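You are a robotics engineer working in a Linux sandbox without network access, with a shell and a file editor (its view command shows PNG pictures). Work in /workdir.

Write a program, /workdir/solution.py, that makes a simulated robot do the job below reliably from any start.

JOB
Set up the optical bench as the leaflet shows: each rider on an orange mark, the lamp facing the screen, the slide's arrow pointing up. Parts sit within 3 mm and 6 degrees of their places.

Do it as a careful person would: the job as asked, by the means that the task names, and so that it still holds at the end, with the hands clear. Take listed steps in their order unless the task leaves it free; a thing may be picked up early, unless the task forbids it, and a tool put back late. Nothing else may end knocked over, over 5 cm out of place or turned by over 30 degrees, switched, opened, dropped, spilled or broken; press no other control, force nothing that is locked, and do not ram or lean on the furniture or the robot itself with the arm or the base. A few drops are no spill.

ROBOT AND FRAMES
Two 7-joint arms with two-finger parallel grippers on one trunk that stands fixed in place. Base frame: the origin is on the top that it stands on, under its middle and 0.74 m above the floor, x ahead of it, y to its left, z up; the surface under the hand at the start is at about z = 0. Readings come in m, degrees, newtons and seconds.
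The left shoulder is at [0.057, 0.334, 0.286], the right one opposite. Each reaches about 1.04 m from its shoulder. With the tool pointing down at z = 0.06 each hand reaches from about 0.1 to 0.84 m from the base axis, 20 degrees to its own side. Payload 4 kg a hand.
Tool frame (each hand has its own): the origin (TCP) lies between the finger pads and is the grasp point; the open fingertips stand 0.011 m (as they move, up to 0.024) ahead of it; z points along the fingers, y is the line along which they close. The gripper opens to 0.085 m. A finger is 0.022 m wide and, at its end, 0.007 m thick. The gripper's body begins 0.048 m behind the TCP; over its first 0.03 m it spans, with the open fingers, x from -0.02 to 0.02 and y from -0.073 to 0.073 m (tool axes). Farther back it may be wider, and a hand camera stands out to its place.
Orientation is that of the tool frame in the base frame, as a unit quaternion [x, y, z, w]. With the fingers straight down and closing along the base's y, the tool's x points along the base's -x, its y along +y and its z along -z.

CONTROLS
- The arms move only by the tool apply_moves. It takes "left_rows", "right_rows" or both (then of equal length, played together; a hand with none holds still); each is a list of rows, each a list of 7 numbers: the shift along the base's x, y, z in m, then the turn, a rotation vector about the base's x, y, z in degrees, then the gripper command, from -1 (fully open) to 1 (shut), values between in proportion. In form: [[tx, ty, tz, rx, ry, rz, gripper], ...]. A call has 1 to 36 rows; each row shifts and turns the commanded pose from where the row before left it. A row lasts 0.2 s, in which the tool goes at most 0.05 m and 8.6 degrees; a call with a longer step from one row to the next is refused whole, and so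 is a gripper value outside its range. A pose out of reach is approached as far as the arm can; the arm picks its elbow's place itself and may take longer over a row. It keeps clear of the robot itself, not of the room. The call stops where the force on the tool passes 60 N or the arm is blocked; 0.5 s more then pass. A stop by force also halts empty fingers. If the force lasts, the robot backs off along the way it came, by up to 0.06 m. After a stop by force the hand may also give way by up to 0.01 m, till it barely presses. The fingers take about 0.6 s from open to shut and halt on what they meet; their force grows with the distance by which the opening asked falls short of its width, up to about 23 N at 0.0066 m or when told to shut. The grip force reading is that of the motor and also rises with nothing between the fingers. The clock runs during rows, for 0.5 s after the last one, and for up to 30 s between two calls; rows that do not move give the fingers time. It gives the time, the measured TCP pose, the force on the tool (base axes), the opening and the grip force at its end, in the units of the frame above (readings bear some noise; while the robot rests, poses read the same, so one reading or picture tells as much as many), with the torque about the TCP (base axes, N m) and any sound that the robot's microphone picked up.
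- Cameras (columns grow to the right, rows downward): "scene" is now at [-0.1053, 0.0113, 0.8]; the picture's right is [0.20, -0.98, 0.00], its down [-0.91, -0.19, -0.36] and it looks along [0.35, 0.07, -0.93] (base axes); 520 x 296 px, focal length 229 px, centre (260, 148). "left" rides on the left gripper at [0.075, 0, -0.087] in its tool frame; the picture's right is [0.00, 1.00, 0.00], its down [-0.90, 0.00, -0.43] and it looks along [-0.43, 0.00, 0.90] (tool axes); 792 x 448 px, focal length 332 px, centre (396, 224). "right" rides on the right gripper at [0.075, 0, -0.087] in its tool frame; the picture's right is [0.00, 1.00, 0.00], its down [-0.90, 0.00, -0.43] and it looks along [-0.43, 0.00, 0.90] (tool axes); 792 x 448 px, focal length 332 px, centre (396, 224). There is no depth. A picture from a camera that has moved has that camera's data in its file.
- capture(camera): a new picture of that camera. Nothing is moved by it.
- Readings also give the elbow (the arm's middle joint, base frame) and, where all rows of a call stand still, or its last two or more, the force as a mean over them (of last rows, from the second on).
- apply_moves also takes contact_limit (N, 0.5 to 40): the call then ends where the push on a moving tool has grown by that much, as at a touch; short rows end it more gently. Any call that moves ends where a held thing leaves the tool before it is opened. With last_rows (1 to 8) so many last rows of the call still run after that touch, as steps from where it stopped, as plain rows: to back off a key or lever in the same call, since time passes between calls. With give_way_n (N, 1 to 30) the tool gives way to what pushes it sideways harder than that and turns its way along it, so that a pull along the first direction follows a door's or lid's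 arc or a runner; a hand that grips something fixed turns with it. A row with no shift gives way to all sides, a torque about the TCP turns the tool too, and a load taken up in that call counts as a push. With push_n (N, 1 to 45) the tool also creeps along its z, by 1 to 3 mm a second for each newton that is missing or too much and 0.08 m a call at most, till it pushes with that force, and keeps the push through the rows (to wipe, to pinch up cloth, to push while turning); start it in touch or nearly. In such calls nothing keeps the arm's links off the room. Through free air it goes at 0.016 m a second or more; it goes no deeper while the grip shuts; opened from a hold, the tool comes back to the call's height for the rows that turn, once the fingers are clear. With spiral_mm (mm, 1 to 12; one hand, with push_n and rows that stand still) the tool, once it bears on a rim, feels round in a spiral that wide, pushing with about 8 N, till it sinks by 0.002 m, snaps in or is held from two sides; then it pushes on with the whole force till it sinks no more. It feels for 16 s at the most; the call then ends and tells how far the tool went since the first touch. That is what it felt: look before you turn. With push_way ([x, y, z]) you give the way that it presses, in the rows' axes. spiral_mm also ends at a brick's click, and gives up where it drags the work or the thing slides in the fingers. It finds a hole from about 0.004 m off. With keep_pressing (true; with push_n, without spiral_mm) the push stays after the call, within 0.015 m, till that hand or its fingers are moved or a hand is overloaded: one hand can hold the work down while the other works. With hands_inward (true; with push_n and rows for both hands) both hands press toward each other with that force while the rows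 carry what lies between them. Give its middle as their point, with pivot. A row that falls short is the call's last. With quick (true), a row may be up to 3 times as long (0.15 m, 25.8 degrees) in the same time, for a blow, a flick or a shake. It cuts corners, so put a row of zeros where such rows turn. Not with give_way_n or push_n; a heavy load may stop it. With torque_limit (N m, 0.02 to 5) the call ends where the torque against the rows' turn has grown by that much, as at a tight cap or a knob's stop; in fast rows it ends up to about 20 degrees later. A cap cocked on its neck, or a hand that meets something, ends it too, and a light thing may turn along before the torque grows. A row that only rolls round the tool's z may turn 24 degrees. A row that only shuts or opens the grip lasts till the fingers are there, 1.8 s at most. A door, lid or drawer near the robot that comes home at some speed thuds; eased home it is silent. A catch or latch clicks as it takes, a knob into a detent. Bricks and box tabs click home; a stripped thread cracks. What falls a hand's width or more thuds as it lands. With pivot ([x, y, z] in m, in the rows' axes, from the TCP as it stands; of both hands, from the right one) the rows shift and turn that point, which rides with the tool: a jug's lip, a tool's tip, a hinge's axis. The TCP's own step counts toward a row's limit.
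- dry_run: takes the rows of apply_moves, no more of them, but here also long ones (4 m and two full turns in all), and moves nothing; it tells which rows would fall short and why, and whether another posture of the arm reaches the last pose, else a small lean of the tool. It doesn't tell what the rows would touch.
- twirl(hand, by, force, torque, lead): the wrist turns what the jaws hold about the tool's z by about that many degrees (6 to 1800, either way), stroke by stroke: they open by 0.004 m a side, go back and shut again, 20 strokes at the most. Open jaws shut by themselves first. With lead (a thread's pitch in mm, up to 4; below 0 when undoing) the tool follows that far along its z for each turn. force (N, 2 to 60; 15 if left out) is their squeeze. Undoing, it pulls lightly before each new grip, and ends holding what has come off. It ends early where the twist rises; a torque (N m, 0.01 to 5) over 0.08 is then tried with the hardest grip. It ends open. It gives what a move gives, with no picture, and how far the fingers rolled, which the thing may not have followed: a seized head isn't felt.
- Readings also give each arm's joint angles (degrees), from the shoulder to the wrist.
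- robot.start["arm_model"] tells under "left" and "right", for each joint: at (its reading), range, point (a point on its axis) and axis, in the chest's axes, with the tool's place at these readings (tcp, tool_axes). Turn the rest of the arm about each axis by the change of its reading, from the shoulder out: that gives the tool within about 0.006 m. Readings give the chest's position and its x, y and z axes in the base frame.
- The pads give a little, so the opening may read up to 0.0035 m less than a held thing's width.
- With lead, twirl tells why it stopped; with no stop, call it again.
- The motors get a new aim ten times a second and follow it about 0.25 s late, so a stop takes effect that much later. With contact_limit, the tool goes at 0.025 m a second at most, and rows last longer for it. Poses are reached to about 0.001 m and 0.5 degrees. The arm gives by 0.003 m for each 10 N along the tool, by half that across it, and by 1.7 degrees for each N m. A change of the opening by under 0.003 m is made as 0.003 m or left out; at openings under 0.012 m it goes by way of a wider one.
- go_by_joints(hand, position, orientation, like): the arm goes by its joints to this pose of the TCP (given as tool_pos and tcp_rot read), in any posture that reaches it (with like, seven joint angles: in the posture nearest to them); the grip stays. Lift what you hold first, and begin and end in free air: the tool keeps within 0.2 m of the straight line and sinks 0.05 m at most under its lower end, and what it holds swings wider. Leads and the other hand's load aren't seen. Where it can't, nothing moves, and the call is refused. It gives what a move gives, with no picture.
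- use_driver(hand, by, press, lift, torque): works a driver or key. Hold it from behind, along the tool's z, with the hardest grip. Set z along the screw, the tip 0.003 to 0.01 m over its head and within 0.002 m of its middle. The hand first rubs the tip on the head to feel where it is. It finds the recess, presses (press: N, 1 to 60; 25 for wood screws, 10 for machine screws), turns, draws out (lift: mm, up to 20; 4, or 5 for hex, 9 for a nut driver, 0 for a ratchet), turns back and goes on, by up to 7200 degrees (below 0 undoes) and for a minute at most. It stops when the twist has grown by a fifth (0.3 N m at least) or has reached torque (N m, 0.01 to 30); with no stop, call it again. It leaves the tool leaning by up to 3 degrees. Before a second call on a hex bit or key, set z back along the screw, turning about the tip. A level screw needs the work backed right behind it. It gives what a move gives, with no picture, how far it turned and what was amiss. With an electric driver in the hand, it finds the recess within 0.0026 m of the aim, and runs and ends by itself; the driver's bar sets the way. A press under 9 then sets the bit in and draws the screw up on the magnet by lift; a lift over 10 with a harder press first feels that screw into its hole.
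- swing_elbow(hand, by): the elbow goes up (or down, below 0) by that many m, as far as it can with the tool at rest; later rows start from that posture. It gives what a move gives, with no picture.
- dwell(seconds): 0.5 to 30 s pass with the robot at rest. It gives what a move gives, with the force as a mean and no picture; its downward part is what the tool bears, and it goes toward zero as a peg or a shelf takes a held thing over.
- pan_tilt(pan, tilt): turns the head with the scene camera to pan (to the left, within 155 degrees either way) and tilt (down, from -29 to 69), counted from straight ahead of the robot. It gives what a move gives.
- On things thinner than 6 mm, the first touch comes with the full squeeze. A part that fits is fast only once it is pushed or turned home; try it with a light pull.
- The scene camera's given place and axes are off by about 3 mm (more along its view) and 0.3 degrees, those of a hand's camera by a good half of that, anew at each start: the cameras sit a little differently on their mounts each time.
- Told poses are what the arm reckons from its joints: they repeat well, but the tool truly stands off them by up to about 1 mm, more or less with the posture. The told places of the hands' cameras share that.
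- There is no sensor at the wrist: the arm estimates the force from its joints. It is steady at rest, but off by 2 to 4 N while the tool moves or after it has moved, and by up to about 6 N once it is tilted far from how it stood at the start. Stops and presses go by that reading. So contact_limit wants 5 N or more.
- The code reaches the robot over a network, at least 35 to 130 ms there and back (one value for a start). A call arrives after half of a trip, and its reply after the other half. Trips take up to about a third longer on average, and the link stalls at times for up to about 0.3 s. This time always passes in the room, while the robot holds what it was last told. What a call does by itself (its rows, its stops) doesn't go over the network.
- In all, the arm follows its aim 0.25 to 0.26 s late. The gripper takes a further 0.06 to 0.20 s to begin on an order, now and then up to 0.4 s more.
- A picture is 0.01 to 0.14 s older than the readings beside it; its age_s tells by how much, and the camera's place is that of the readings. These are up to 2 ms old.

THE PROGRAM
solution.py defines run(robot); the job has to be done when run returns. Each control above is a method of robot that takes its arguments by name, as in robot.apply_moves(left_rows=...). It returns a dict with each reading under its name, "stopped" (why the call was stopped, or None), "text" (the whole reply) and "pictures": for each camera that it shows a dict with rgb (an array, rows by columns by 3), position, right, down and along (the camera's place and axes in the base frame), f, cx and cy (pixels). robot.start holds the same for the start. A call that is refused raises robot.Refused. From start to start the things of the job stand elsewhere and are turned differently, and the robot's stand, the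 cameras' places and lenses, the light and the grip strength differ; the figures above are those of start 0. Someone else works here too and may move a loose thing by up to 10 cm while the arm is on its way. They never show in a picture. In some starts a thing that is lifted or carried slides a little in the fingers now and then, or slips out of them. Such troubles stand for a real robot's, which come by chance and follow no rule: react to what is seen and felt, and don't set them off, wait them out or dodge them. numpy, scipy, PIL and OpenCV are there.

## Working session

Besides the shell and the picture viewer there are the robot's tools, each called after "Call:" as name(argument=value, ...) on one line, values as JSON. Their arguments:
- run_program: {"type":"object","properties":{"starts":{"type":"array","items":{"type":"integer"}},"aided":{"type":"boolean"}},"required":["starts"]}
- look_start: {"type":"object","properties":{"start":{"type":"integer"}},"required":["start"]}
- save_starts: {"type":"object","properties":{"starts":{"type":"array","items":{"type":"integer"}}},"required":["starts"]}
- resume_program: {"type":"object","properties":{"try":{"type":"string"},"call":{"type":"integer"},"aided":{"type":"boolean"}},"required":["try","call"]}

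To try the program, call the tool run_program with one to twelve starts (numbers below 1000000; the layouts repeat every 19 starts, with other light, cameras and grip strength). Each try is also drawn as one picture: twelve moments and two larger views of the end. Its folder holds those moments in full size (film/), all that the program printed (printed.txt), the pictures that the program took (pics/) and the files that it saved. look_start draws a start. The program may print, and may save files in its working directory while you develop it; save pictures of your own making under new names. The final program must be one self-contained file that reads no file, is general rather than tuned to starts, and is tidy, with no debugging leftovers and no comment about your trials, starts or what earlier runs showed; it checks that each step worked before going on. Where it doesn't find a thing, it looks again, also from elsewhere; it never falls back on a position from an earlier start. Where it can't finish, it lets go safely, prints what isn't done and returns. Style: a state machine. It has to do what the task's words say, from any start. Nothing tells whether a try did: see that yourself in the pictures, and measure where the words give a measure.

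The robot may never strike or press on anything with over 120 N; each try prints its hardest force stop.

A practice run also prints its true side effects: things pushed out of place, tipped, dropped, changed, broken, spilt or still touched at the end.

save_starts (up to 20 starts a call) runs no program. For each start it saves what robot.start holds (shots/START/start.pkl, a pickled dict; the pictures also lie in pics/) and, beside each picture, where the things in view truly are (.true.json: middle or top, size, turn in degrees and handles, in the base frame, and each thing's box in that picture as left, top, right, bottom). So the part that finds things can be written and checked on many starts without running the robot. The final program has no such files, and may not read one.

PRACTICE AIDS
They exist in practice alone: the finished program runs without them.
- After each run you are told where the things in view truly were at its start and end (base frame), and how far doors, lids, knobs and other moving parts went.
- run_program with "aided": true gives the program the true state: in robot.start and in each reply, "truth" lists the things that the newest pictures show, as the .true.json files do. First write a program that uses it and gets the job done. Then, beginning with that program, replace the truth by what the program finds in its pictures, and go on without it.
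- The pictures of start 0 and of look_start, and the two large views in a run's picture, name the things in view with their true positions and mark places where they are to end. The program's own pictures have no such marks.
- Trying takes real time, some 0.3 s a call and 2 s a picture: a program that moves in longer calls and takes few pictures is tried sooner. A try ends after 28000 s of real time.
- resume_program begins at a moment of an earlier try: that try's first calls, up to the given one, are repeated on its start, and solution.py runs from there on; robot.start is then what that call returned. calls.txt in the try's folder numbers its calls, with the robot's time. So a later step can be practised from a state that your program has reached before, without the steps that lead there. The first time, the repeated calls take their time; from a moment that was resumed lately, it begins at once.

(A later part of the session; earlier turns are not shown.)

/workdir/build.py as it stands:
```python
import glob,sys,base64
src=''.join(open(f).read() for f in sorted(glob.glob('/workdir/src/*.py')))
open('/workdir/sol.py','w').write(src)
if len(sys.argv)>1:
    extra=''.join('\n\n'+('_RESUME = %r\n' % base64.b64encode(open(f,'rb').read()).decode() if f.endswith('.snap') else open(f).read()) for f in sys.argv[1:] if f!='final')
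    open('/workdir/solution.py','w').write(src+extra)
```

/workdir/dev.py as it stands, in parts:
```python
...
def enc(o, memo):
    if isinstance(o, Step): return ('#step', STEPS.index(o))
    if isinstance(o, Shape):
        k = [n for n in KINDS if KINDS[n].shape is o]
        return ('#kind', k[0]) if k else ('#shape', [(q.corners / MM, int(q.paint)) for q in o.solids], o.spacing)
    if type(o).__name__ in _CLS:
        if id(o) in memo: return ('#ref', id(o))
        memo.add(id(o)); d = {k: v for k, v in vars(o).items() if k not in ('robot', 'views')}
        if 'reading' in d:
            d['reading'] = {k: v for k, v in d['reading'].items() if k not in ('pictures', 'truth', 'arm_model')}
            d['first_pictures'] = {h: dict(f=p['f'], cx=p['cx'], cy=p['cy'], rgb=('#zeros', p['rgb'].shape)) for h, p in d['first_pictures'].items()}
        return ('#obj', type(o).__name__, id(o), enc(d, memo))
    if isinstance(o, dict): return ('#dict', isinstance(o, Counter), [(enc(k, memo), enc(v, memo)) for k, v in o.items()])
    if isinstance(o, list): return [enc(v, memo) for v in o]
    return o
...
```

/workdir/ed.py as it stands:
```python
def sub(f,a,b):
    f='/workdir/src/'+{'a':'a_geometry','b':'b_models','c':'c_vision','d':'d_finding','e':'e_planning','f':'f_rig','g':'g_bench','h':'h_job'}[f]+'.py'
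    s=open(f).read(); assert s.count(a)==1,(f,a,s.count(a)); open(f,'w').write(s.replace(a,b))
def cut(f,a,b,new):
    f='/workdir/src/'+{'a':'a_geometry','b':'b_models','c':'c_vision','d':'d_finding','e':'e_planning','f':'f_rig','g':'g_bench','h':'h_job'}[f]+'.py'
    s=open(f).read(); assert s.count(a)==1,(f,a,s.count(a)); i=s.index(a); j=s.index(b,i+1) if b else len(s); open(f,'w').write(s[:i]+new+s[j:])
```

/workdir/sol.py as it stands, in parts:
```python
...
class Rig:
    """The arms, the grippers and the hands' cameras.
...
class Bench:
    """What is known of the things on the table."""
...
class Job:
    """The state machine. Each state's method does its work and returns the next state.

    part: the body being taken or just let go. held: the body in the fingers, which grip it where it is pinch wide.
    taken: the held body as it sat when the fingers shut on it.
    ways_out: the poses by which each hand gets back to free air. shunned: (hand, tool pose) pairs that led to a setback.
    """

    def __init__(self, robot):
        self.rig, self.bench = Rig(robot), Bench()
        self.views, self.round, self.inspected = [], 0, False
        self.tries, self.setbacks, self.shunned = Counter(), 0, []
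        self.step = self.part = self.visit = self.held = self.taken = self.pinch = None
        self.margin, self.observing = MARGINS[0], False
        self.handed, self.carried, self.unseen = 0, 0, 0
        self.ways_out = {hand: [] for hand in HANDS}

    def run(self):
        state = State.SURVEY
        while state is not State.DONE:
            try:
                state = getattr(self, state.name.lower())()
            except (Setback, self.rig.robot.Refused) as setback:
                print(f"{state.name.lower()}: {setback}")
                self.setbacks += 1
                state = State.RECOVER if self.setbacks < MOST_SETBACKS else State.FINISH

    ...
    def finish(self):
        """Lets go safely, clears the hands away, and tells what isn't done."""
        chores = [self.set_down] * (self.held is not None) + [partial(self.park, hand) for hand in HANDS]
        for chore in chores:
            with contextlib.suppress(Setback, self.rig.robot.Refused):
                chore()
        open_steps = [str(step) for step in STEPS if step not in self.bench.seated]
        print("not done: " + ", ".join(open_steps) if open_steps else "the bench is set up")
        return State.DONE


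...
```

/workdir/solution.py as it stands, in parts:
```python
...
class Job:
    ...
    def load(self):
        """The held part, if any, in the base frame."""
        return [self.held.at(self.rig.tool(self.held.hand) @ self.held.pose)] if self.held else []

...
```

```bash
cd /workdir; python - <<'E'
from ed import *
sub('h','''        self.rig, self.bench = Rig(robot), Bench()
''','''        self.rig, self.bench = Rig(robot), Bench()
        self.troubles = (Setback, robot.Refused, ValueError, cv2.error)
''')
sub('h','''            except (Setback, self.rig.robot.Refused) as setback:''','''            except self.troubles as setback:''')
sub('h','''            with contextlib.suppress(Setback, self.rig.robot.Refused):
                chore()''','''            with contextlib.suppress(*self.troubles):
                chore()''')
sub('h','''    ways_out: the poses by which each hand gets back to free air. shunned: (hand, tool pose) pairs that led to a setback.
''','''    ways_out: the poses by which each hand gets back to free air. shunned: (hand, tool pose) pairs that led to a setback.
    troubles: what it recovers from; besides setbacks and refusals, a picture that the fitting can make nothing of.
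''')
E
sed -i "s/if k not in ('robot', 'views')/if k not in ('robot', 'views', 'troubles')/" dev.py; python build.py final; python unused.py; cmp sol.py solution.py; python -W error -c "import solution"; grep -n "open(\|pickle\|truth\|print(" solution.py; grep -n -i "start [0-9]\|trial\|debug\|earlier run" solution.py | cut -c1-140; ls runs/023_start22/pics | tail -4; md5sum solution.py; cp solution.py final_a.py; rm -rf src_024; cp -r src src_024
```

```text
unused defs ['__str__', 'align', 'approach', 'check', 'choose', 'finish', 'nudge', 'recover', 'release', 'survey', 'trim']
attrs never read []
undefined set()
longest line 133 lines 2539
2088:                print(f"{state.name.lower()}: {setback}")
2251:                print("a part has been moved")
2324:            print(f"the {self.held.name} has slipped out")
2457:            print(f"the {step.name} isn't seen in its place")
2465:            print(f"the {step.name} doesn't sit right")
2534:        print("not done: " + ", ".join(open_steps) if open_steps else "the bench is set up")
1105:    """Improves the best guesses by trial and error, and returns the body at the best one."""
1109:        trials = leeway.nudged(body.shape, np.tile(guesses, (288 // len(guesses), 1, 1)), size, random)
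1110:        trials = np.concatenate([guesses, trials])
1111:        scores = score(trials).reshape(-1, len(guesses))
1113:        guesses = trials[winners[np.argsort(-scores.max(0))[:max(2, len(guesses) * 2 // 3)]]]
1270:    best = climb(body, guesses, lambda trials: colour_match(body, trials, views, known), leeway, (4, 3, 2, 1.5, 1))
2013:            trial = self.rail.at(self.rail.pose)
2014:            result = Fit({trial: FLAT_ON_TABLE.freedom(trial, 4)}, views, known, drifts(views, trial.middle)).run()
2015:            if result.support(trial) > 0.4:
2016:                self.rail = levelled(trial)
398_right.json
398_right.png
400_right.json
400_right.png
bd3f76f899f29db2aa26b1bf8ba3d14b  solution.py
```

Call:
run_program(starts=[29,30,31,32,33,34,35,36,37,38])

```text
start 29: the program ran to its end; ended at 842 s after 347 calls; force stops 0; side effects: none; picture: runs/024_start29/film.png
truly, at the start (base frame, m): optical rail middle [0.285, 0.031, 0.021], turned -46.0 degrees; rider middle [0.213, 0.389, 0.047], turned -79.0 degrees; rider middle [0.231, 0.301, 0.047], turned -79.0 degrees; rider middle [0.296, 0.406, 0.047], turned -79.0 degrees; rider middle [0.314, 0.318, 0.047], turned -79.0 degrees; ray lamp middle [0.436, -0.316, 0.049], turned -91.0 degrees; slide frame middle [0.288, -0.376, 0.039], turned -157.0 degrees; mounted lens middle [0.383, -0.339, 0.03], turned 111.0 degrees; screen clip middle [0.308, -0.223, 0.032], turned -91.0 degrees; arrow slide middle [0.382, 0.437, 0.047], turned -79.0 degrees; white screen middle [0.402, 0.336, 0.057], turned -79.0 degrees; rider board middle [0.305, 0.362, 0.017], turned -79.0 degrees; optics leaflet middle [0.589, 0.068, 0.133], turned -88.0 degrees; optics board middle [0.367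, -0.269, 0.011], turned -91.0 degrees; orange t-shirt middle [0.338, 0.657, 0.026], its own corners (two of the hem, then the upper outer ends) [[0.283, 0.634, 0.006], [0.309, 0.681, 0.002], [0.347, 0.623, 0.001], [0.337, 0.803, 0.007]], the middle of its top edge [0.378, 0.695, 0.002], 20% lying open
truly, at the end (base frame, m): optical rail middle [0.285, 0.031, 0.021], turned -46.0 degrees; rider middle [0.404, -0.092, 0.051], turned -46.0 degrees; rider middle [0.168, 0.153, 0.051], turned -46.0 degrees; rider middle [0.299, 0.017, 0.051], turned -46.0 degrees; rider middle [0.219, 0.1, 0.051], turned -46.0 degrees; ray lamp middle [0.169, 0.152, 0.097], turned -46.0 degrees; slide frame middle [0.22, 0.1, 0.091], turned -46.0 degrees; mounted lens middle [0.299, 0.017, 0.101], turned -45.0 degrees; screen clip middle [0.404, -0.092, 0.08], turned -46.0 degrees; arrow slide middle [0.22, 0.1, 0.121], turned -136.0 degrees; white screen middle [0.405, -0.092, 0.125], turned -136.0 degrees; rider board middle [0.306, 0.362, 0.017], turned -79.0 degrees
the bench is set up

start 30: the program ran to its end; ended at 1146 s after 447 calls; force stops 0; side effects: none; picture: runs/024_start30/film.png
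truly, at the start (base frame, m): optical rail middle [0.259, 0.022, 0.021], turned 128.0 degrees; rider middle [0.386, 0.435, 0.047], turned -85.0 degrees; rider middle [0.394, 0.345, 0.047], turned -85.0 degrees; rider middle [0.47, 0.443, 0.047], turned -85.0 degrees; rider middle [0.479, 0.353, 0.047], turned -85.0 degrees; ray lamp middle [0.444, -0.335, 0.049], turned -83.0 degrees; slide frame middle [0.315, -0.35, 0.043], turned -83.0 degrees; mounted lens middle [0.492, -0.161, 0.021], turned 42.0 degrees; screen clip middle [0.303, -0.26, 0.032], turned -83.0 degrees; arrow slide middle [0.559, 0.464, 0.047], turned -85.0 degrees; white screen middle [0.569, 0.362, 0.057], turned -85.0 degrees; rider board middle [0.475, 0.398, 0.017], turned -85.0 degrees; optics leaflet middle [0.627, 0.048, 0.133], turned -88.0 degrees; optics board middle [0.368, -0.297, 0.011], turned -83.0 degrees
truly, at the end (base frame, m): optical rail middle [0.259, 0.022, 0.021], turned 128.0 degrees; rider middle [0.248, 0.037, 0.051], turned 128.0 degrees; rider middle [0.156, 0.156, 0.051], turned -53.0 degrees; rider middle [0.364, -0.113, 0.051], turned 127.0 degrees; rider middle [0.317, -0.053, 0.051], turned 127.0 degrees; ray lamp middle [0.362, -0.112, 0.097], turned 128.0 degrees; slide frame middle [0.316, -0.053, 0.091], turned -53.0 degrees; mounted lens middle [0.248, 0.037, 0.101], turned -53.0 degrees; screen clip middle [0.156, 0.156, 0.08], turned -53.0 degrees; arrow slide middle [0.316, -0.053, 0.121], turned -143.0 degrees; white screen middle [0.155, 0.156, 0.125], turned -143.0 degrees
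the slide has slipped out
the slide has slipped out
the bench is set up

start 31: the program ran to its end; ended at 973 s after 373 calls; force stops 0; side effects: none; picture: runs/024_start31/film.png
truly, at the start (base frame, m): optical rail middle [0.327, -0.002, 0.021], turned -76.0 degrees; rider middle [0.197, 0.395, 0.047], turned -88.0 degrees; rider middle [0.199, 0.305, 0.047], turned -88.0 degrees; rider middle [0.282, 0.397, 0.047], turned -88.0 degrees; rider middle [0.284, 0.307, 0.047], turned -88.0 degrees; ray lamp middle [0.389, -0.392, 0.049], turned -83.0 degrees; slide frame middle [0.443, -0.247, 0.039], turned 89.0 degrees; mounted lens middle [0.378, -0.302, 0.053], turned -83.0 degrees; screen clip middle [0.249, -0.319, 0.032], turned -83.0 degrees; arrow slide middle [0.371, 0.412, 0.047], turned -88.0 degrees; white screen middle [0.374, 0.309, 0.057], turned -88.0 degrees; optics leaflet middle [0.547, 0.03, 0.133], turned -86.0 degrees; rider board middle [0.283, 0.352, 0.017], turned -88.0 degrees; optics board middle [0.314, -0.356, 0.011], turned -83.0 degrees
truly, at the end (base frame, m): optical rail middle [0.327, -0.002, 0.021], turned -76.0 degrees; rider middle [0.368, -0.167, 0.051], turned 104.0 degrees; rider middle [0.305, 0.09, 0.051], turned -76.0 degrees; rider middle [0.332, -0.021, 0.051], turned -76.0 degrees; rider middle [0.286, 0.163, 0.051], turned -76.0 degrees; ray lamp middle [0.287, 0.161, 0.097], turned -76.0 degrees; slide frame middle [0.305, 0.09, 0.091], turned 104.0 degrees; mounted lens middle [0.332, -0.021, 0.101], turned -76.0 degrees; screen clip middle [0.368, -0.167, 0.08], turned -76.0 degrees; arrow slide middle [0.305, 0.09, 0.121], turned -166.0 degrees; white screen middle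 [0.369, -0.168, 0.125], turned -166.0 degrees; orange t-shirt middle [0.288, 0.607, 0.026], its own corners (two of the hem, then the upper outer ends) [[0.233, 0.584, 0.006], [0.258, 0.631, 0.002], [0.297, 0.573, 0.001], [0.286, 0.753, 0.007]], the middle of its top edge [0.327, 0.645, 0.002], 20% lying open; rider board middle [0.283, 0.352, 0.017], turned -88.0 degrees; optics board middle [0.314, -0.356, 0.011], turned -83.0 degrees
a part has been moved
the bench is set up

start 32: the program ran to its end; ended at 1054 s after 406 calls; force stops 0; side effects: none; picture: runs/024_start32/film.png
truly, at the start (base frame, m): optical rail middle [0.31, 0.062, 0.021], turned 48.0 degrees; rider middle [0.264, 0.416, 0.047], turned -88.0 degrees; rider middle [0.268, 0.326, 0.047], turned -88.0 degrees; rider middle [0.349, 0.419, 0.047], turned -88.0 degrees; rider middle [0.353, 0.329, 0.047], turned -88.0 degrees; ray lamp middle [0.462, -0.341, 0.049], turned -75.0 degrees; slide frame middle [0.278, -0.228, 0.039], turned -108.0 degrees; mounted lens middle [0.314, -0.428, 0.03], turned -165.0 degrees; screen clip middle [0.313, -0.285, 0.032], turned -75.0 degrees; arrow slide middle [0.439, 0.436, 0.047], turned -88.0 degrees; white screen middle [0.443, 0.333, 0.057], turned -88.0 degrees; optics leaflet middle [0.622, 0.053, 0.133], turned -90.0 degrees; rider board middle [0.351, 0.374, 0.017], turned -88.0 degrees; optics board middle [0.382, -0.313, 0.011], turned -75.0 degrees; orange t-shirt middle [0.338, 0.657, 0.026], its own corners (two of the hem, then the upper outer ends) [[0.283, 0.634, 0.006], [0.308, 0.681, 0.002], [0.347, 0.623, 0.001], [0.336, 0.803, 0.007]], the middle of its top edge [0.377, 0.695, 0.002], 20% lying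 open
truly, at the end (base frame, m): optical rail middle [0.31, 0.062, 0.021], turned 48.0 degrees; rider middle [0.324, 0.078, 0.051], turned -132.0 degrees; rider middle [0.424, 0.189, 0.051], turned 48.0 degrees; rider middle [0.197, -0.065, 0.051], turned -132.0 degrees; rider middle [0.247, -0.009, 0.051], turned -132.0 degrees; ray lamp middle [0.199, -0.064, 0.097], turned 48.0 degrees; slide frame middle [0.247, -0.009, 0.091], turned -132.0 degrees; mounted lens middle [0.324, 0.078, 0.101], turned 48.0 degrees; screen clip middle [0.424, 0.189, 0.08], turned 48.0 degrees; arrow slide middle [0.247, -0.009, 0.121], turned 138.0 degrees; white screen middle [0.424, 0.189, 0.125], turned -42.0 degrees; rider board middle [0.351, 0.374, 0.017], turned -88.0 degrees
carry: the right arm stopped on its way: stopped (right hand): the held thing left the tool; the commanded pose is now the measured one
the rider has slipped out
the bench is set up

start 33: the program ran to its end; ended at 1142 s after 432 calls; force stops 0; side effects: none; picture: runs/024_start33/film.png
truly, at the start (base frame, m): optical rail middle [0.344, 0.054, 0.021], turned -85.0 degrees; rider middle [0.219, 0.433, 0.047], turned -83.0 degrees; rider middle [0.229, 0.343, 0.047], turned -83.0 degrees; rider middle [0.303, 0.443, 0.047], turned -83.0 degrees; rider middle [0.314, 0.353, 0.047], turned -83.0 degrees; ray lamp middle [0.443, -0.339, 0.049], turned -89.0 degrees; slide frame middle [0.313, -0.342, 0.043], turned -88.0 degrees; mounted lens middle [0.425, -0.143, 0.015], turned 3.0 degrees; screen clip middle [0.31, -0.252, 0.032], turned -88.0 degrees; arrow slide middle [0.391, 0.466, 0.047], turned -83.0 degrees; white screen middle [0.403, 0.364, 0.057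], turned -83.0 degrees; rider board middle [0.308, 0.398, 0.017], turned -83.0 degrees; optics leaflet middle [0.634, 0.098, 0.133], turned -90.0 degrees; optics board middle [0.371, -0.295, 0.011], turned -88.0 degrees; orange t-shirt middle [0.338, 0.657, 0.026], its own corners (two of the hem, then the upper outer ends) [[0.283, 0.634, 0.006], [0.309, 0.681, 0.002], [0.347, 0.623, 0.001], [0.337, 0.803, 0.007]], the middle of its top edge [0.378, 0.695, 0.002], 20% lying open
truly, at the end (base frame, m): optical rail middle [0.344, 0.054, 0.021], turned -85.0 degrees; rider middle [0.359, -0.114, 0.051], turned 95.0 degrees; rider middle [0.345, 0.035, 0.051], turned -85.0 degrees; rider middle [0.328, 0.223, 0.051], turned 95.0 degrees; rider middle [0.335, 0.149, 0.051], turned -85.0 degrees; ray lamp middle [0.328, 0.221, 0.097], turned -85.0 degrees; slide frame middle [0.335, 0.149, 0.091], turned 94.0 degrees; mounted lens middle [0.345, 0.035, 0.101], turned -85.0 degrees; screen clip middle [0.359, -0.114, 0.08], turned -85.0 degrees; arrow slide middle [0.335, 0.15, 0.121], turned 4.0 degrees; white screen middle [0.359, -0.114, 0.125], turned -175.0 degrees; rider board middle [0.31, 0.398, 0.017], turned -83.0 degrees
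a part has been moved
the slide doesn't sit right
the bench is set up

start 34: the program ran to its end; ended at 852 s after 359 calls; force stops 0; side effects: none; picture: runs/024_start34/film.png
truly, at the start (base frame, m): optical rail middle [0.22, 0.06, 0.021], turned 60.0 degrees; rider middle [0.282, 0.433, 0.047], turned -90.0 degrees; rider middle [0.282, 0.343, 0.047], turned -90.0 degrees; rider middle [0.367, 0.433, 0.047], turned -90.0 degrees; rider middle [0.367, 0.343, 0.047], turned -90.0 degrees; ray lamp middle [0.344, -0.404, 0.014], turned 103.0 degrees; slide frame middle [0.186, -0.391, 0.039], turned 39.0 degrees; mounted lens middle [0.396, -0.224, 0.053], turned -89.0 degrees; screen clip middle [0.266, -0.227, 0.032], turned -89.0 degrees; arrow slide middle [0.457, 0.445, 0.047], turned -90.0 degrees; white screen middle [0.457, 0.342, 0.057], turned -90.0 degrees; rider board middle [0.367, 0.388, 0.017], turned -90.0 degrees; optics leaflet middle [0.583, 0.05, 0.133], turned -90.0 degrees; optics board middle [0.327, -0.271, 0.011], turned -89.0 degrees; orange t-shirt middle [0.288, 0.657, 0.026], its own corners (two of the hem, then the upper outer ends) [[0.233, 0.634, 0.006], [0.259, 0.681, 0.002], [0.297, 0.623, 0.001], [0.287, 0.803, 0.007]], the middle of its top edge [0.328, 0.695, 0.002], 20% lying open
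truly, at the end (base frame, m): optical rail middle [0.22, 0.06, 0.021], turned 60.0 degrees; rider middle [0.306, 0.207, 0.051], turned -120.0 degrees; rider middle [0.231, 0.077, 0.051], turned -120.0 degrees; rider middle [0.135, -0.087, 0.051], turned 60.0 degrees; rider middle [0.172, -0.022, 0.051], turned -120.0 degrees; ray lamp middle [0.136, -0.085, 0.097], turned 60.0 degrees; slide frame middle [0.172, -0.022, 0.091], turned 59.0 degrees; mounted lens middle [0.231, 0.077, 0.101], turned 60.0 degrees; screen clip middle [0.307, 0.207, 0.08], turned -120.0 degrees; arrow slide middle [0.172, -0.022, 0.121], turned 149.0 degrees; white screen middle [0.307, 0.206, 0.125], turned 150.0 degrees; orange t-shirt middle [0.288, 0.657, 0.026], its own corners (two of the hem, then the upper outer ends) [[0.233, 0.634, 0.006], [0.259, 0.681, 0.002], [0.297, 0.623, 0.001], [0.287, 0.803, 0.007]], the middle of its top edge [0.328, 0.695, 0.002], 20% lying open; rider board middle [0.368, 0.388, 0.017], turned -90.0 degrees
the bench is set up

start 35: the program ran to its end; ended at 973 s after 384 calls; force stops 0; side effects: none; picture: runs/024_start35/film.png
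truly, at the start (base frame, m): optical rail middle [0.356, 0.043, 0.021], turned -106.0 degrees; rider middle [0.331, 0.442, 0.047], turned -87.0 degrees; rider middle [0.336, 0.352, 0.047], turned -87.0 degrees; rider middle [0.416, 0.446, 0.047], turned -87.0 degrees; rider middle [0.421, 0.356, 0.047], turned -87.0 degrees; ray lamp middle [0.438, -0.332, 0.049], turned -90.0 degrees; slide frame middle [0.308, -0.33, 0.043], turned -90.0 degrees; mounted lens middle [0.438, -0.24, 0.053], turned -90.0 degrees; screen clip middle [0.31, -0.394, 0.028], turned -143.0 degrees; arrow slide middle [0.506, 0.463, 0.047], turned -87.0 degrees; white screen middle [0.511, 0.361, 0.057], turned -87.0 degrees; optics leaflet middle [0.619, 0.065, 0.133], turned -88.0 degrees; optics board middle [0.368, -0.285, 0.011], turned -90.0 degrees; rider board middle [0.419, 0.401, 0.017], turned -87.0 degrees
truly, at the end (base frame, m): optical rail middle [0.356, 0.043, 0.021], turned -106.0 degrees; rider middle [0.382, 0.134, 0.051], turned -106.0 degrees; rider middle [0.31, -0.12, 0.051], turned -106.0 degrees; rider middle [0.351, 0.025, 0.051], turned -106.0 degrees; rider middle [0.403, 0.207, 0.051], turned -106.0 degrees; ray lamp middle [0.402, 0.205, 0.097], turned -106.0 degrees; slide frame middle [0.383, 0.134, 0.091], turned -106.0 degrees; mounted lens middle [0.351, 0.025, 0.101], turned -106.0 degrees; screen clip middle [0.31, -0.12, 0.08], turned -106.0 degrees; arrow slide middle [0.382, 0.135, 0.121], turned 164.0 degrees; white screen middle [0.311, -0.12, 0.125], turned 164.0 degrees
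the rider has slipped out
the bench is set up

start 36: the program ran to its end; ended at 944 s after 377 calls; force stops 0; side effects: none; picture: runs/024_start36/film.png
truly, at the start (base frame, m): optical rail middle [0.279, 0.124, 0.021], turned -18.0 degrees; rider middle [0.22, 0.494, 0.047], turned -90.0 degrees; rider middle [0.22, 0.404, 0.047], turned -90.0 degrees; rider middle [0.305, 0.494, 0.047], turned -90.0 degrees; rider middle [0.305, 0.404, 0.047], turned -90.0 degrees; ray lamp middle [0.442, -0.218, 0.049], turned -95.0 degrees; slide frame middle [0.312, -0.206, 0.043], turned -95.0 degrees; mounted lens middle [0.45, -0.128, 0.053], turned -95.0 degrees; screen clip middle [0.441, -0.277, 0.028], turned 88.0 degrees; arrow slide middle [0.395, 0.507, 0.047], turned -90.0 degrees; white screen middle [0.395, 0.404, 0.057], turned -90.0 degrees; optics board middle [0.376, -0.167, 0.011], turned -95.0 degrees; rider board middle [0.305, 0.449, 0.017], turned -90.0 degrees; orange t-shirt middle [0.338, 0.757, 0.026], its own corners (two of the hem, then the upper outer ends) [[0.283, 0.734, 0.006], [0.309, 0.781, 0.002], [0.347, 0.723, 0.001], [0.337, 0.903, 0.007]], the middle of its top edge [0.378, 0.795, 0.002], 20% lying open; optics leaflet middle [0.619, 0.23, 0.133], turned -93.0 degrees
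truly, at the end (base frame, m): optical rail middle [0.279, 0.124, 0.021], turned -18.0 degrees; rider middle [0.298, 0.118, 0.051], turned 162.0 degrees; rider middle [0.441, 0.071, 0.051], turned -18.0 degrees; rider middle [0.189, 0.154, 0.051], turned 162.0 degrees; rider middle [0.118, 0.178, 0.051], turned -18.0 degrees; ray lamp middle [0.12, 0.177, 0.097], turned -18.0 degrees; slide frame middle [0.189, 0.155, 0.091], turned -18.0 degrees; mounted lens middle [0.298, 0.118, 0.101], turned -19.0 degrees; screen clip middle [0.441, 0.07, 0.08], turned 162.0 degrees; arrow slide middle [0.19, 0.154, 0.121], turned -108.0 degrees; white screen middle [0.442, 0.071, 0.125], turned -108.0 degrees; rider board middle [0.305, 0.449, 0.017], turned -90.0 degrees
align: the screen isn't seen in the fingers
the bench is set up

start 37: the program ran to its end; ended at 1201 s after 471 calls; force stops 0; side effects: none; picture: runs/024_start37/film.png
truly, at the start (base frame, m): optical rail middle [0.224, -0.005, 0.021], turned -68.0 degrees; rider middle [0.188, 0.388, 0.047], turned -96.0 degrees; rider middle [0.178, 0.299, 0.047], turned -96.0 degrees; rider middle [0.273, 0.379, 0.047], turned -96.0 degrees; rider middle [0.263, 0.289, 0.047], turned -96.0 degrees; ray lamp middle [0.388, -0.381, 0.049], turned -90.0 degrees; slide frame middle [0.38, -0.178, 0.03], turned 35.0 degrees; mounted lens middle [0.284, -0.476, 0.008], turned -170.0 degrees; screen clip middle [0.456, -0.339, 0.028], turned -150.0 degrees; arrow slide middle [0.364, 0.382, 0.047], turned -96.0 degrees; white screen middle [0.352, 0.279, 0.057], turned -96.0 degrees; optics leaflet middle [0.561, 0.051, 0.133], turned -88.0 degrees; rider board middle [0.268, 0.334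, 0.017], turned -96.0 degrees; optics board middle [0.318, -0.335, 0.011], turned -90.0 degrees
truly, at the end (base frame, m): optical rail middle [0.224, -0.005, 0.021], turned -68.0 degrees; rider middle [0.288, -0.163, 0.051], turned 112.0 degrees; rider middle [0.232, -0.023, 0.051], turned -68.0 degrees; rider middle [0.189, 0.084, 0.051], turned -68.0 degrees; rider middle [0.162, 0.153, 0.051], turned -68.0 degrees; ray lamp middle [0.162, 0.151, 0.097], turned -68.0 degrees; slide frame middle [0.189, 0.084, 0.091], turned 112.0 degrees; mounted lens middle [0.232, -0.023, 0.101], turned -68.0 degrees; screen clip middle [0.288, -0.163, 0.08], turned -69.0 degrees; arrow slide middle [0.189, 0.084, 0.121], turned -158.0 degrees; white screen middle [0.288, -0.164, 0.125], turned -159.0 degrees; orange t-shirt middle [0.288, 0.607, 0.026], its own corners (two of the hem, then the upper outer ends) [[0.233, 0.584, 0.006], [0.259, 0.631, 0.002], [0.297, 0.573, 0.001], [0.287, 0.753, 0.007]], the middle of its top edge [0.328, 0.645, 0.002], 20% lying open; rider board middle [0.267, 0.334, 0.017], turned -96.0 degrees; optics board middle [0.318, -0.335, 0.011], turned -90.0 degrees
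the rider doesn't sit right
the bench is set up

start 38: the program ran to its end; ended at 998 s after 380 calls; force stops 0; side effects: none; picture: runs/024_start38/film.png
truly, at the start (base frame, m): optical rail middle [0.365, 0.002, 0.021], turned -79.0 degrees; rider middle [0.198, 0.41, 0.047], turned -92.0 degrees; rider middle [0.195, 0.32, 0.047], turned -92.0 degrees; rider middle [0.283, 0.407, 0.047], turned -92.0 degrees; rider middle [0.28, 0.317, 0.047], turned -92.0 degrees; ray lamp middle [0.397, -0.382, 0.049], turned -92.0 degrees; slide frame middle [0.267, -0.377, 0.043], turned -92.0 degrees; mounted lens middle [0.175, -0.382, 0.021], turned -161.0 degrees; screen clip middle [0.27, -0.287, 0.032], turned -92.0 degrees; arrow slide middle [0.374, 0.417, 0.047], turned -92.0 degrees; white screen middle [0.37, 0.314, 0.057], turned -92.0 degrees; optics leaflet middle [0.567, 0.032, 0.133], turned -91.0 degrees; rider board middle [0.282, 0.362, 0.017], turned -92.0 degrees; optics board middle [0.329, -0.333, 0.011], turned -92.0 degrees
truly, at the end (base frame, m): optical rail middle [0.365, 0.002, 0.021], turned -79.0 degrees; rider middle [0.399, -0.164, 0.051], turned -78.0 degrees; rider middle [0.369, -0.017, 0.051], turned -79.0 degrees; rider middle [0.347, 0.096, 0.051], turned -79.0 degrees; rider middle [0.332, 0.168, 0.051], turned -78.0 degrees; ray lamp middle [0.332, 0.166, 0.097], turned -79.0 degrees; slide frame middle [0.347, 0.096, 0.091], turned -78.0 degrees; mounted lens middle [0.369, -0.017, 0.101], turned 102.0 degrees; screen clip middle [0.399, -0.164, 0.08], turned -78.0 degrees; arrow slide middle [0.346, 0.096, 0.121], turned -168.0 degrees; white screen middle [0.4, -0.164, 0.125], turned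 -168.0 degrees; rider board middle [0.282, 0.362, 0.017], turned -92.0 degrees; orange t-shirt middle [0.288, 0.607, 0.026], its own corners (two of the hem, then the upper outer ends) [[0.233, 0.584, 0.006], [0.258, 0.631, 0.002], [0.297, 0.573, 0.001], [0.286, 0.753, 0.007]], the middle of its top edge [0.327, 0.645, 0.002], 20% lying open; optics board middle [0.329, -0.333, 0.011], turned -92.0 degrees
a part has been moved
align: the screen isn't seen in the fingers
the bench is set up
```

```bash
cd /workdir; cat > t47.py <<'E'
import numpy as np, json, glob, cv2
from PIL import Image
# x, y (mm), yaw: rail; four riders; lamp, frame, lens, clip, slide, screen
T={29:"285 31 -46;404 -92 -46;168 153 -46;299 17 -46;219 100 -46;169 152 -46;220 100 -46;299 17 -45;404 -92 -46;220 100 -136;405 -92 -136",
30:"259 22 128;248 37 128;156 156 -53;364 -113 127;317 -53 127;362 -112 128;316 -53 -53;248 37 -53;156 156 -53;316 -53 -143;155 156 -143",
31:"327 -2 -76;368 -167 104;305 90 -76;332 -21 -76;286 163 -76;287 161 -76;305 90 104;332 -21 -76;368 -167 -76;305 90 -166;369 -168 -166",
32:"310 62 48;324 78 -132;424 189 48;197 -65 -132;247 -9 -132;199 -64 48;247 -9 -132;324 78 48;424 189 48;247 -9 138;424 189 -42",
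33:"344 54 -85;359 -114 95;345 35 -85;328 223 95;335 149 -85;328 221 -85;335 149 94;345 35 -85;359 -114 -85;335 150 4;359 -114 -175",
34:"220 60 60;306 207 -120;231 77 -120;135 -87 60;172 -22 -120;136 -85 60;172 -22 59;231 77 60;307 207 -120;172 -22 149;307 206 150",
35:"356 43 -106;382 134 -106;310 -120 -106;351 25 -106;403 207 -106;402 205 -106;383 134 -106;351 25 -106;310 -120 -106;382 135 164;311 -120 164",
36:"279 124 -18;298 118 162;441 71 -18;189 154 162;118 178 -18;120 177 -18;189 155 -18;298 118 -19;441 70 162;190 154 -108;442 71 -108",
37:"224 -5 -68;288 -163 112;232 -23 -68;189 84 -68;162 153 -68;162 151 -68;189 84 112;232 -23 -68;288 -163 -69;189 84 -158;288 -164 -159",
38:"365 2 -79;399 -164 -78;369 -17 -79;347 96 -79;332 168 -78;332 166 -79;347 96 -78;369 -17 102;399 -164 -78;346 96 -168;400 -164 -168"}
tiles=[]
for s,t in T.items():
    A=np.array([list(map(float,r.split())) for r in t.split(';')]); a=np.radians(A[0,2]); u=np.array([np.cos(a),np.sin(a)]); w=np.array([-u[1],u[0]])
    al=(A[1:,:2]-A[0,:2])@u; ac=(A[1:,:2]-A[0,:2])@w
    al[:4]=np.sort(al[:4]); want=np.array([-170,-95,20,170,-168,-95,20,170,-95,170])
    yaw=(A[1:,2]-A[0,2]+np.r_[np.zeros(8),90,90]+90)%180-90
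    print(s,'along %.1f across %.1f yaw %.0f'%(np.abs(al-want).max(),np.abs(ac).max(),np.abs(yaw).max()),'lamp yaw-rail',(A[5,2]-A[0,2]+180)%360-180)
    P=np.r_[A[9,:2],121]/1000; best=None
    F=sorted(glob.glob(f'runs/024_start{s}/pics/*.png'),key=lambda f:int(f.split('/')[-1].split('_')[0]))
    for f in F[-6:]:
        J=json.load(open(f[:-4]+'.json')); R=np.array([J['right'],J['down'],J['along']]); c=np.array(J['position'])
        pr=lambda p:(R@(p-c))[:2]/(R@(p-c))[2]*J['f']+[J['cx'],J['cy']]
        px=pr(P); face=abs((P-c)[:2]@u)/np.linalg.norm(P-c)**2
        if 30<px[0]<760 and 30<px[1]<418 and (best is None or face>best[0]):
            # resample the slide's plane with world-up pointing up
            g=np.arange(-45,45,0.3)/1000; Q=P+np.r_[w,0]*g[None,:,None]-np.array([0,0,1])*g[:,None,None]
            L=(Q-c)@R.T; m=(L[...,:2]/L[...,2:]*J['f']+[J['cx'],J['cy']]).astype(np.float32)
            best=(face,cv2.remap(np.array(Image.open(f).convert('RGB')),m,None,cv2.INTER_CUBIC))
    im=(255*(best[1]/255)**0.7).astype(np.uint8); cv2.putText(im,str(s),(5,20),0,0.7,(255,255,0),2); tiles.append(im)
Image.fromarray(np.vstack([np.hstack(tiles[:5]),np.hstack(tiles[5:])])).save('pics/a.png')
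E
python t47.py; md5sum solution.py; python -c "
from PIL import Image; print(Image.open('runs/024_start33/film.png').size)"
```

```text
29 along 1.8 across 1.2 yaw 1 lamp yaw-rail 0.0
30 along 1.4 across 1.3 yaw 1 lamp yaw-rail 0.0
31 along 1.2 across 0.9 yaw 0 lamp yaw-rail 0.0
32 along 1.3 across 1.8 yaw 0 lamp yaw-rail 0.0
33 along 1.4 across 1.4 yaw 1 lamp yaw-rail 0.0
34 along 0.8 across 2.3 yaw 1 lamp yaw-rail 0.0
35 along 1.3 across 1.7 yaw 0 lamp yaw-rail 0.0
36 along 1.4 across 1.7 yaw 1 lamp yaw-rail 0.0
37 along 1.4 across 1.7 yaw 1 lamp yaw-rail 0.0
38 along 0.9 across 2.7 yaw 1 lamp yaw-rail 0.0
bd3f76f899f29db2aa26b1bf8ba3d14b  solution.py
(1280, 1000)
```

View /workdir/pics/a.png

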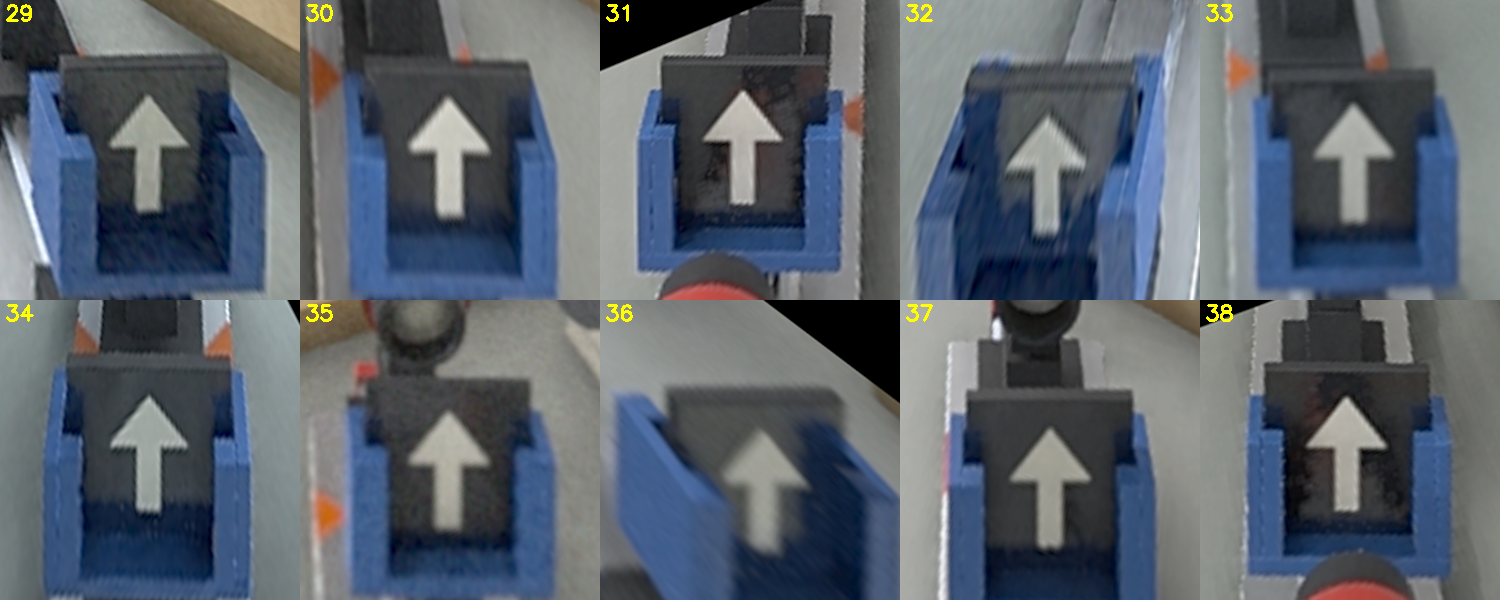

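View /workdir/runs/024_start33/film.png

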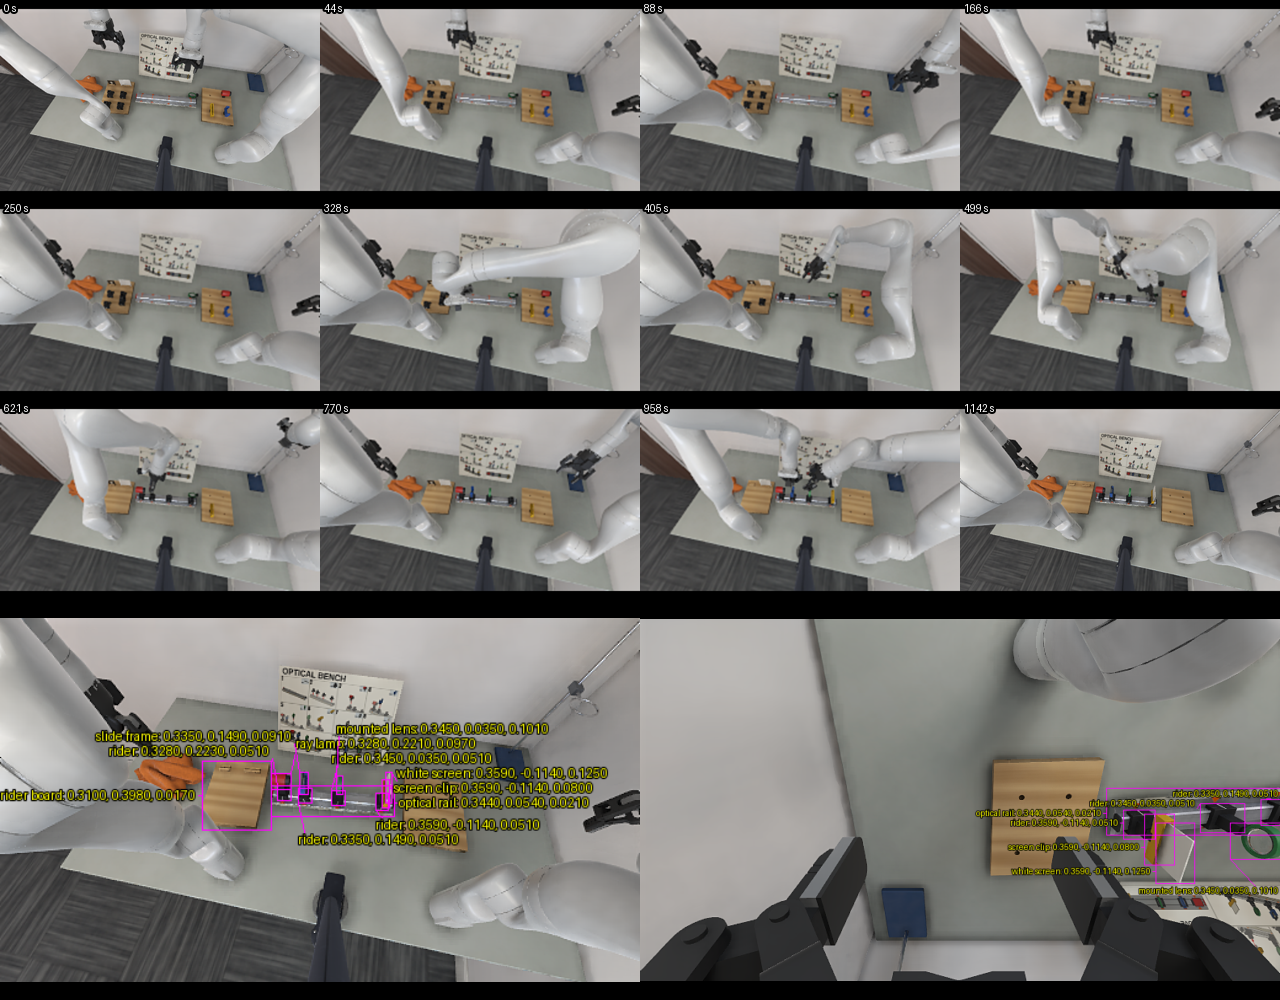

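```bash
cd /workdir; for s in 29 30 31 32 33 34 35 36 37 38; do cmp solution.py runs/024_start$s/solution.py && echo -n "$s same; "; done; echo; grep -c "" solution.py; grep -n "^import\|^from" solution.py; grep -n "#" solution.py | grep -v -- "-----"; tail -4 solution.py
```

```text
29 same; 30 same; 31 same; 32 same; 33 same; 34 same; 35 same; 36 same; 37 same; 38 same; 
2539
6:import contextlib
7:import copy
8:import itertools
9:from collections import Counter
10:from dataclasses import dataclass, field
11:from enum import Enum, IntEnum, auto
12:from functools import cached_property, lru_cache, partial
14:import cv2
15:import numpy as np
16:from scipy import ndimage
17:from scipy.sparse import csgraph
18:from scipy.spatial import ConvexHull
19:from scipy.spatial.transform import Rotation
242:# Optics: the origin is under the collar, z up the stem, x along the light.
2050:# Rounds of looks at the table, for the left hand and mirrored for the right:
2051:# the camera's place, its bearing and how far it looks up from straight down.
2092:    # ---- helpers
2155:    # ---- finding and choosing
2236:    # ---- taking a part
2310:    # ---- bringing it to its seat
2468:    # ---- detours


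def run(robot):
    Job(robot).run()
```

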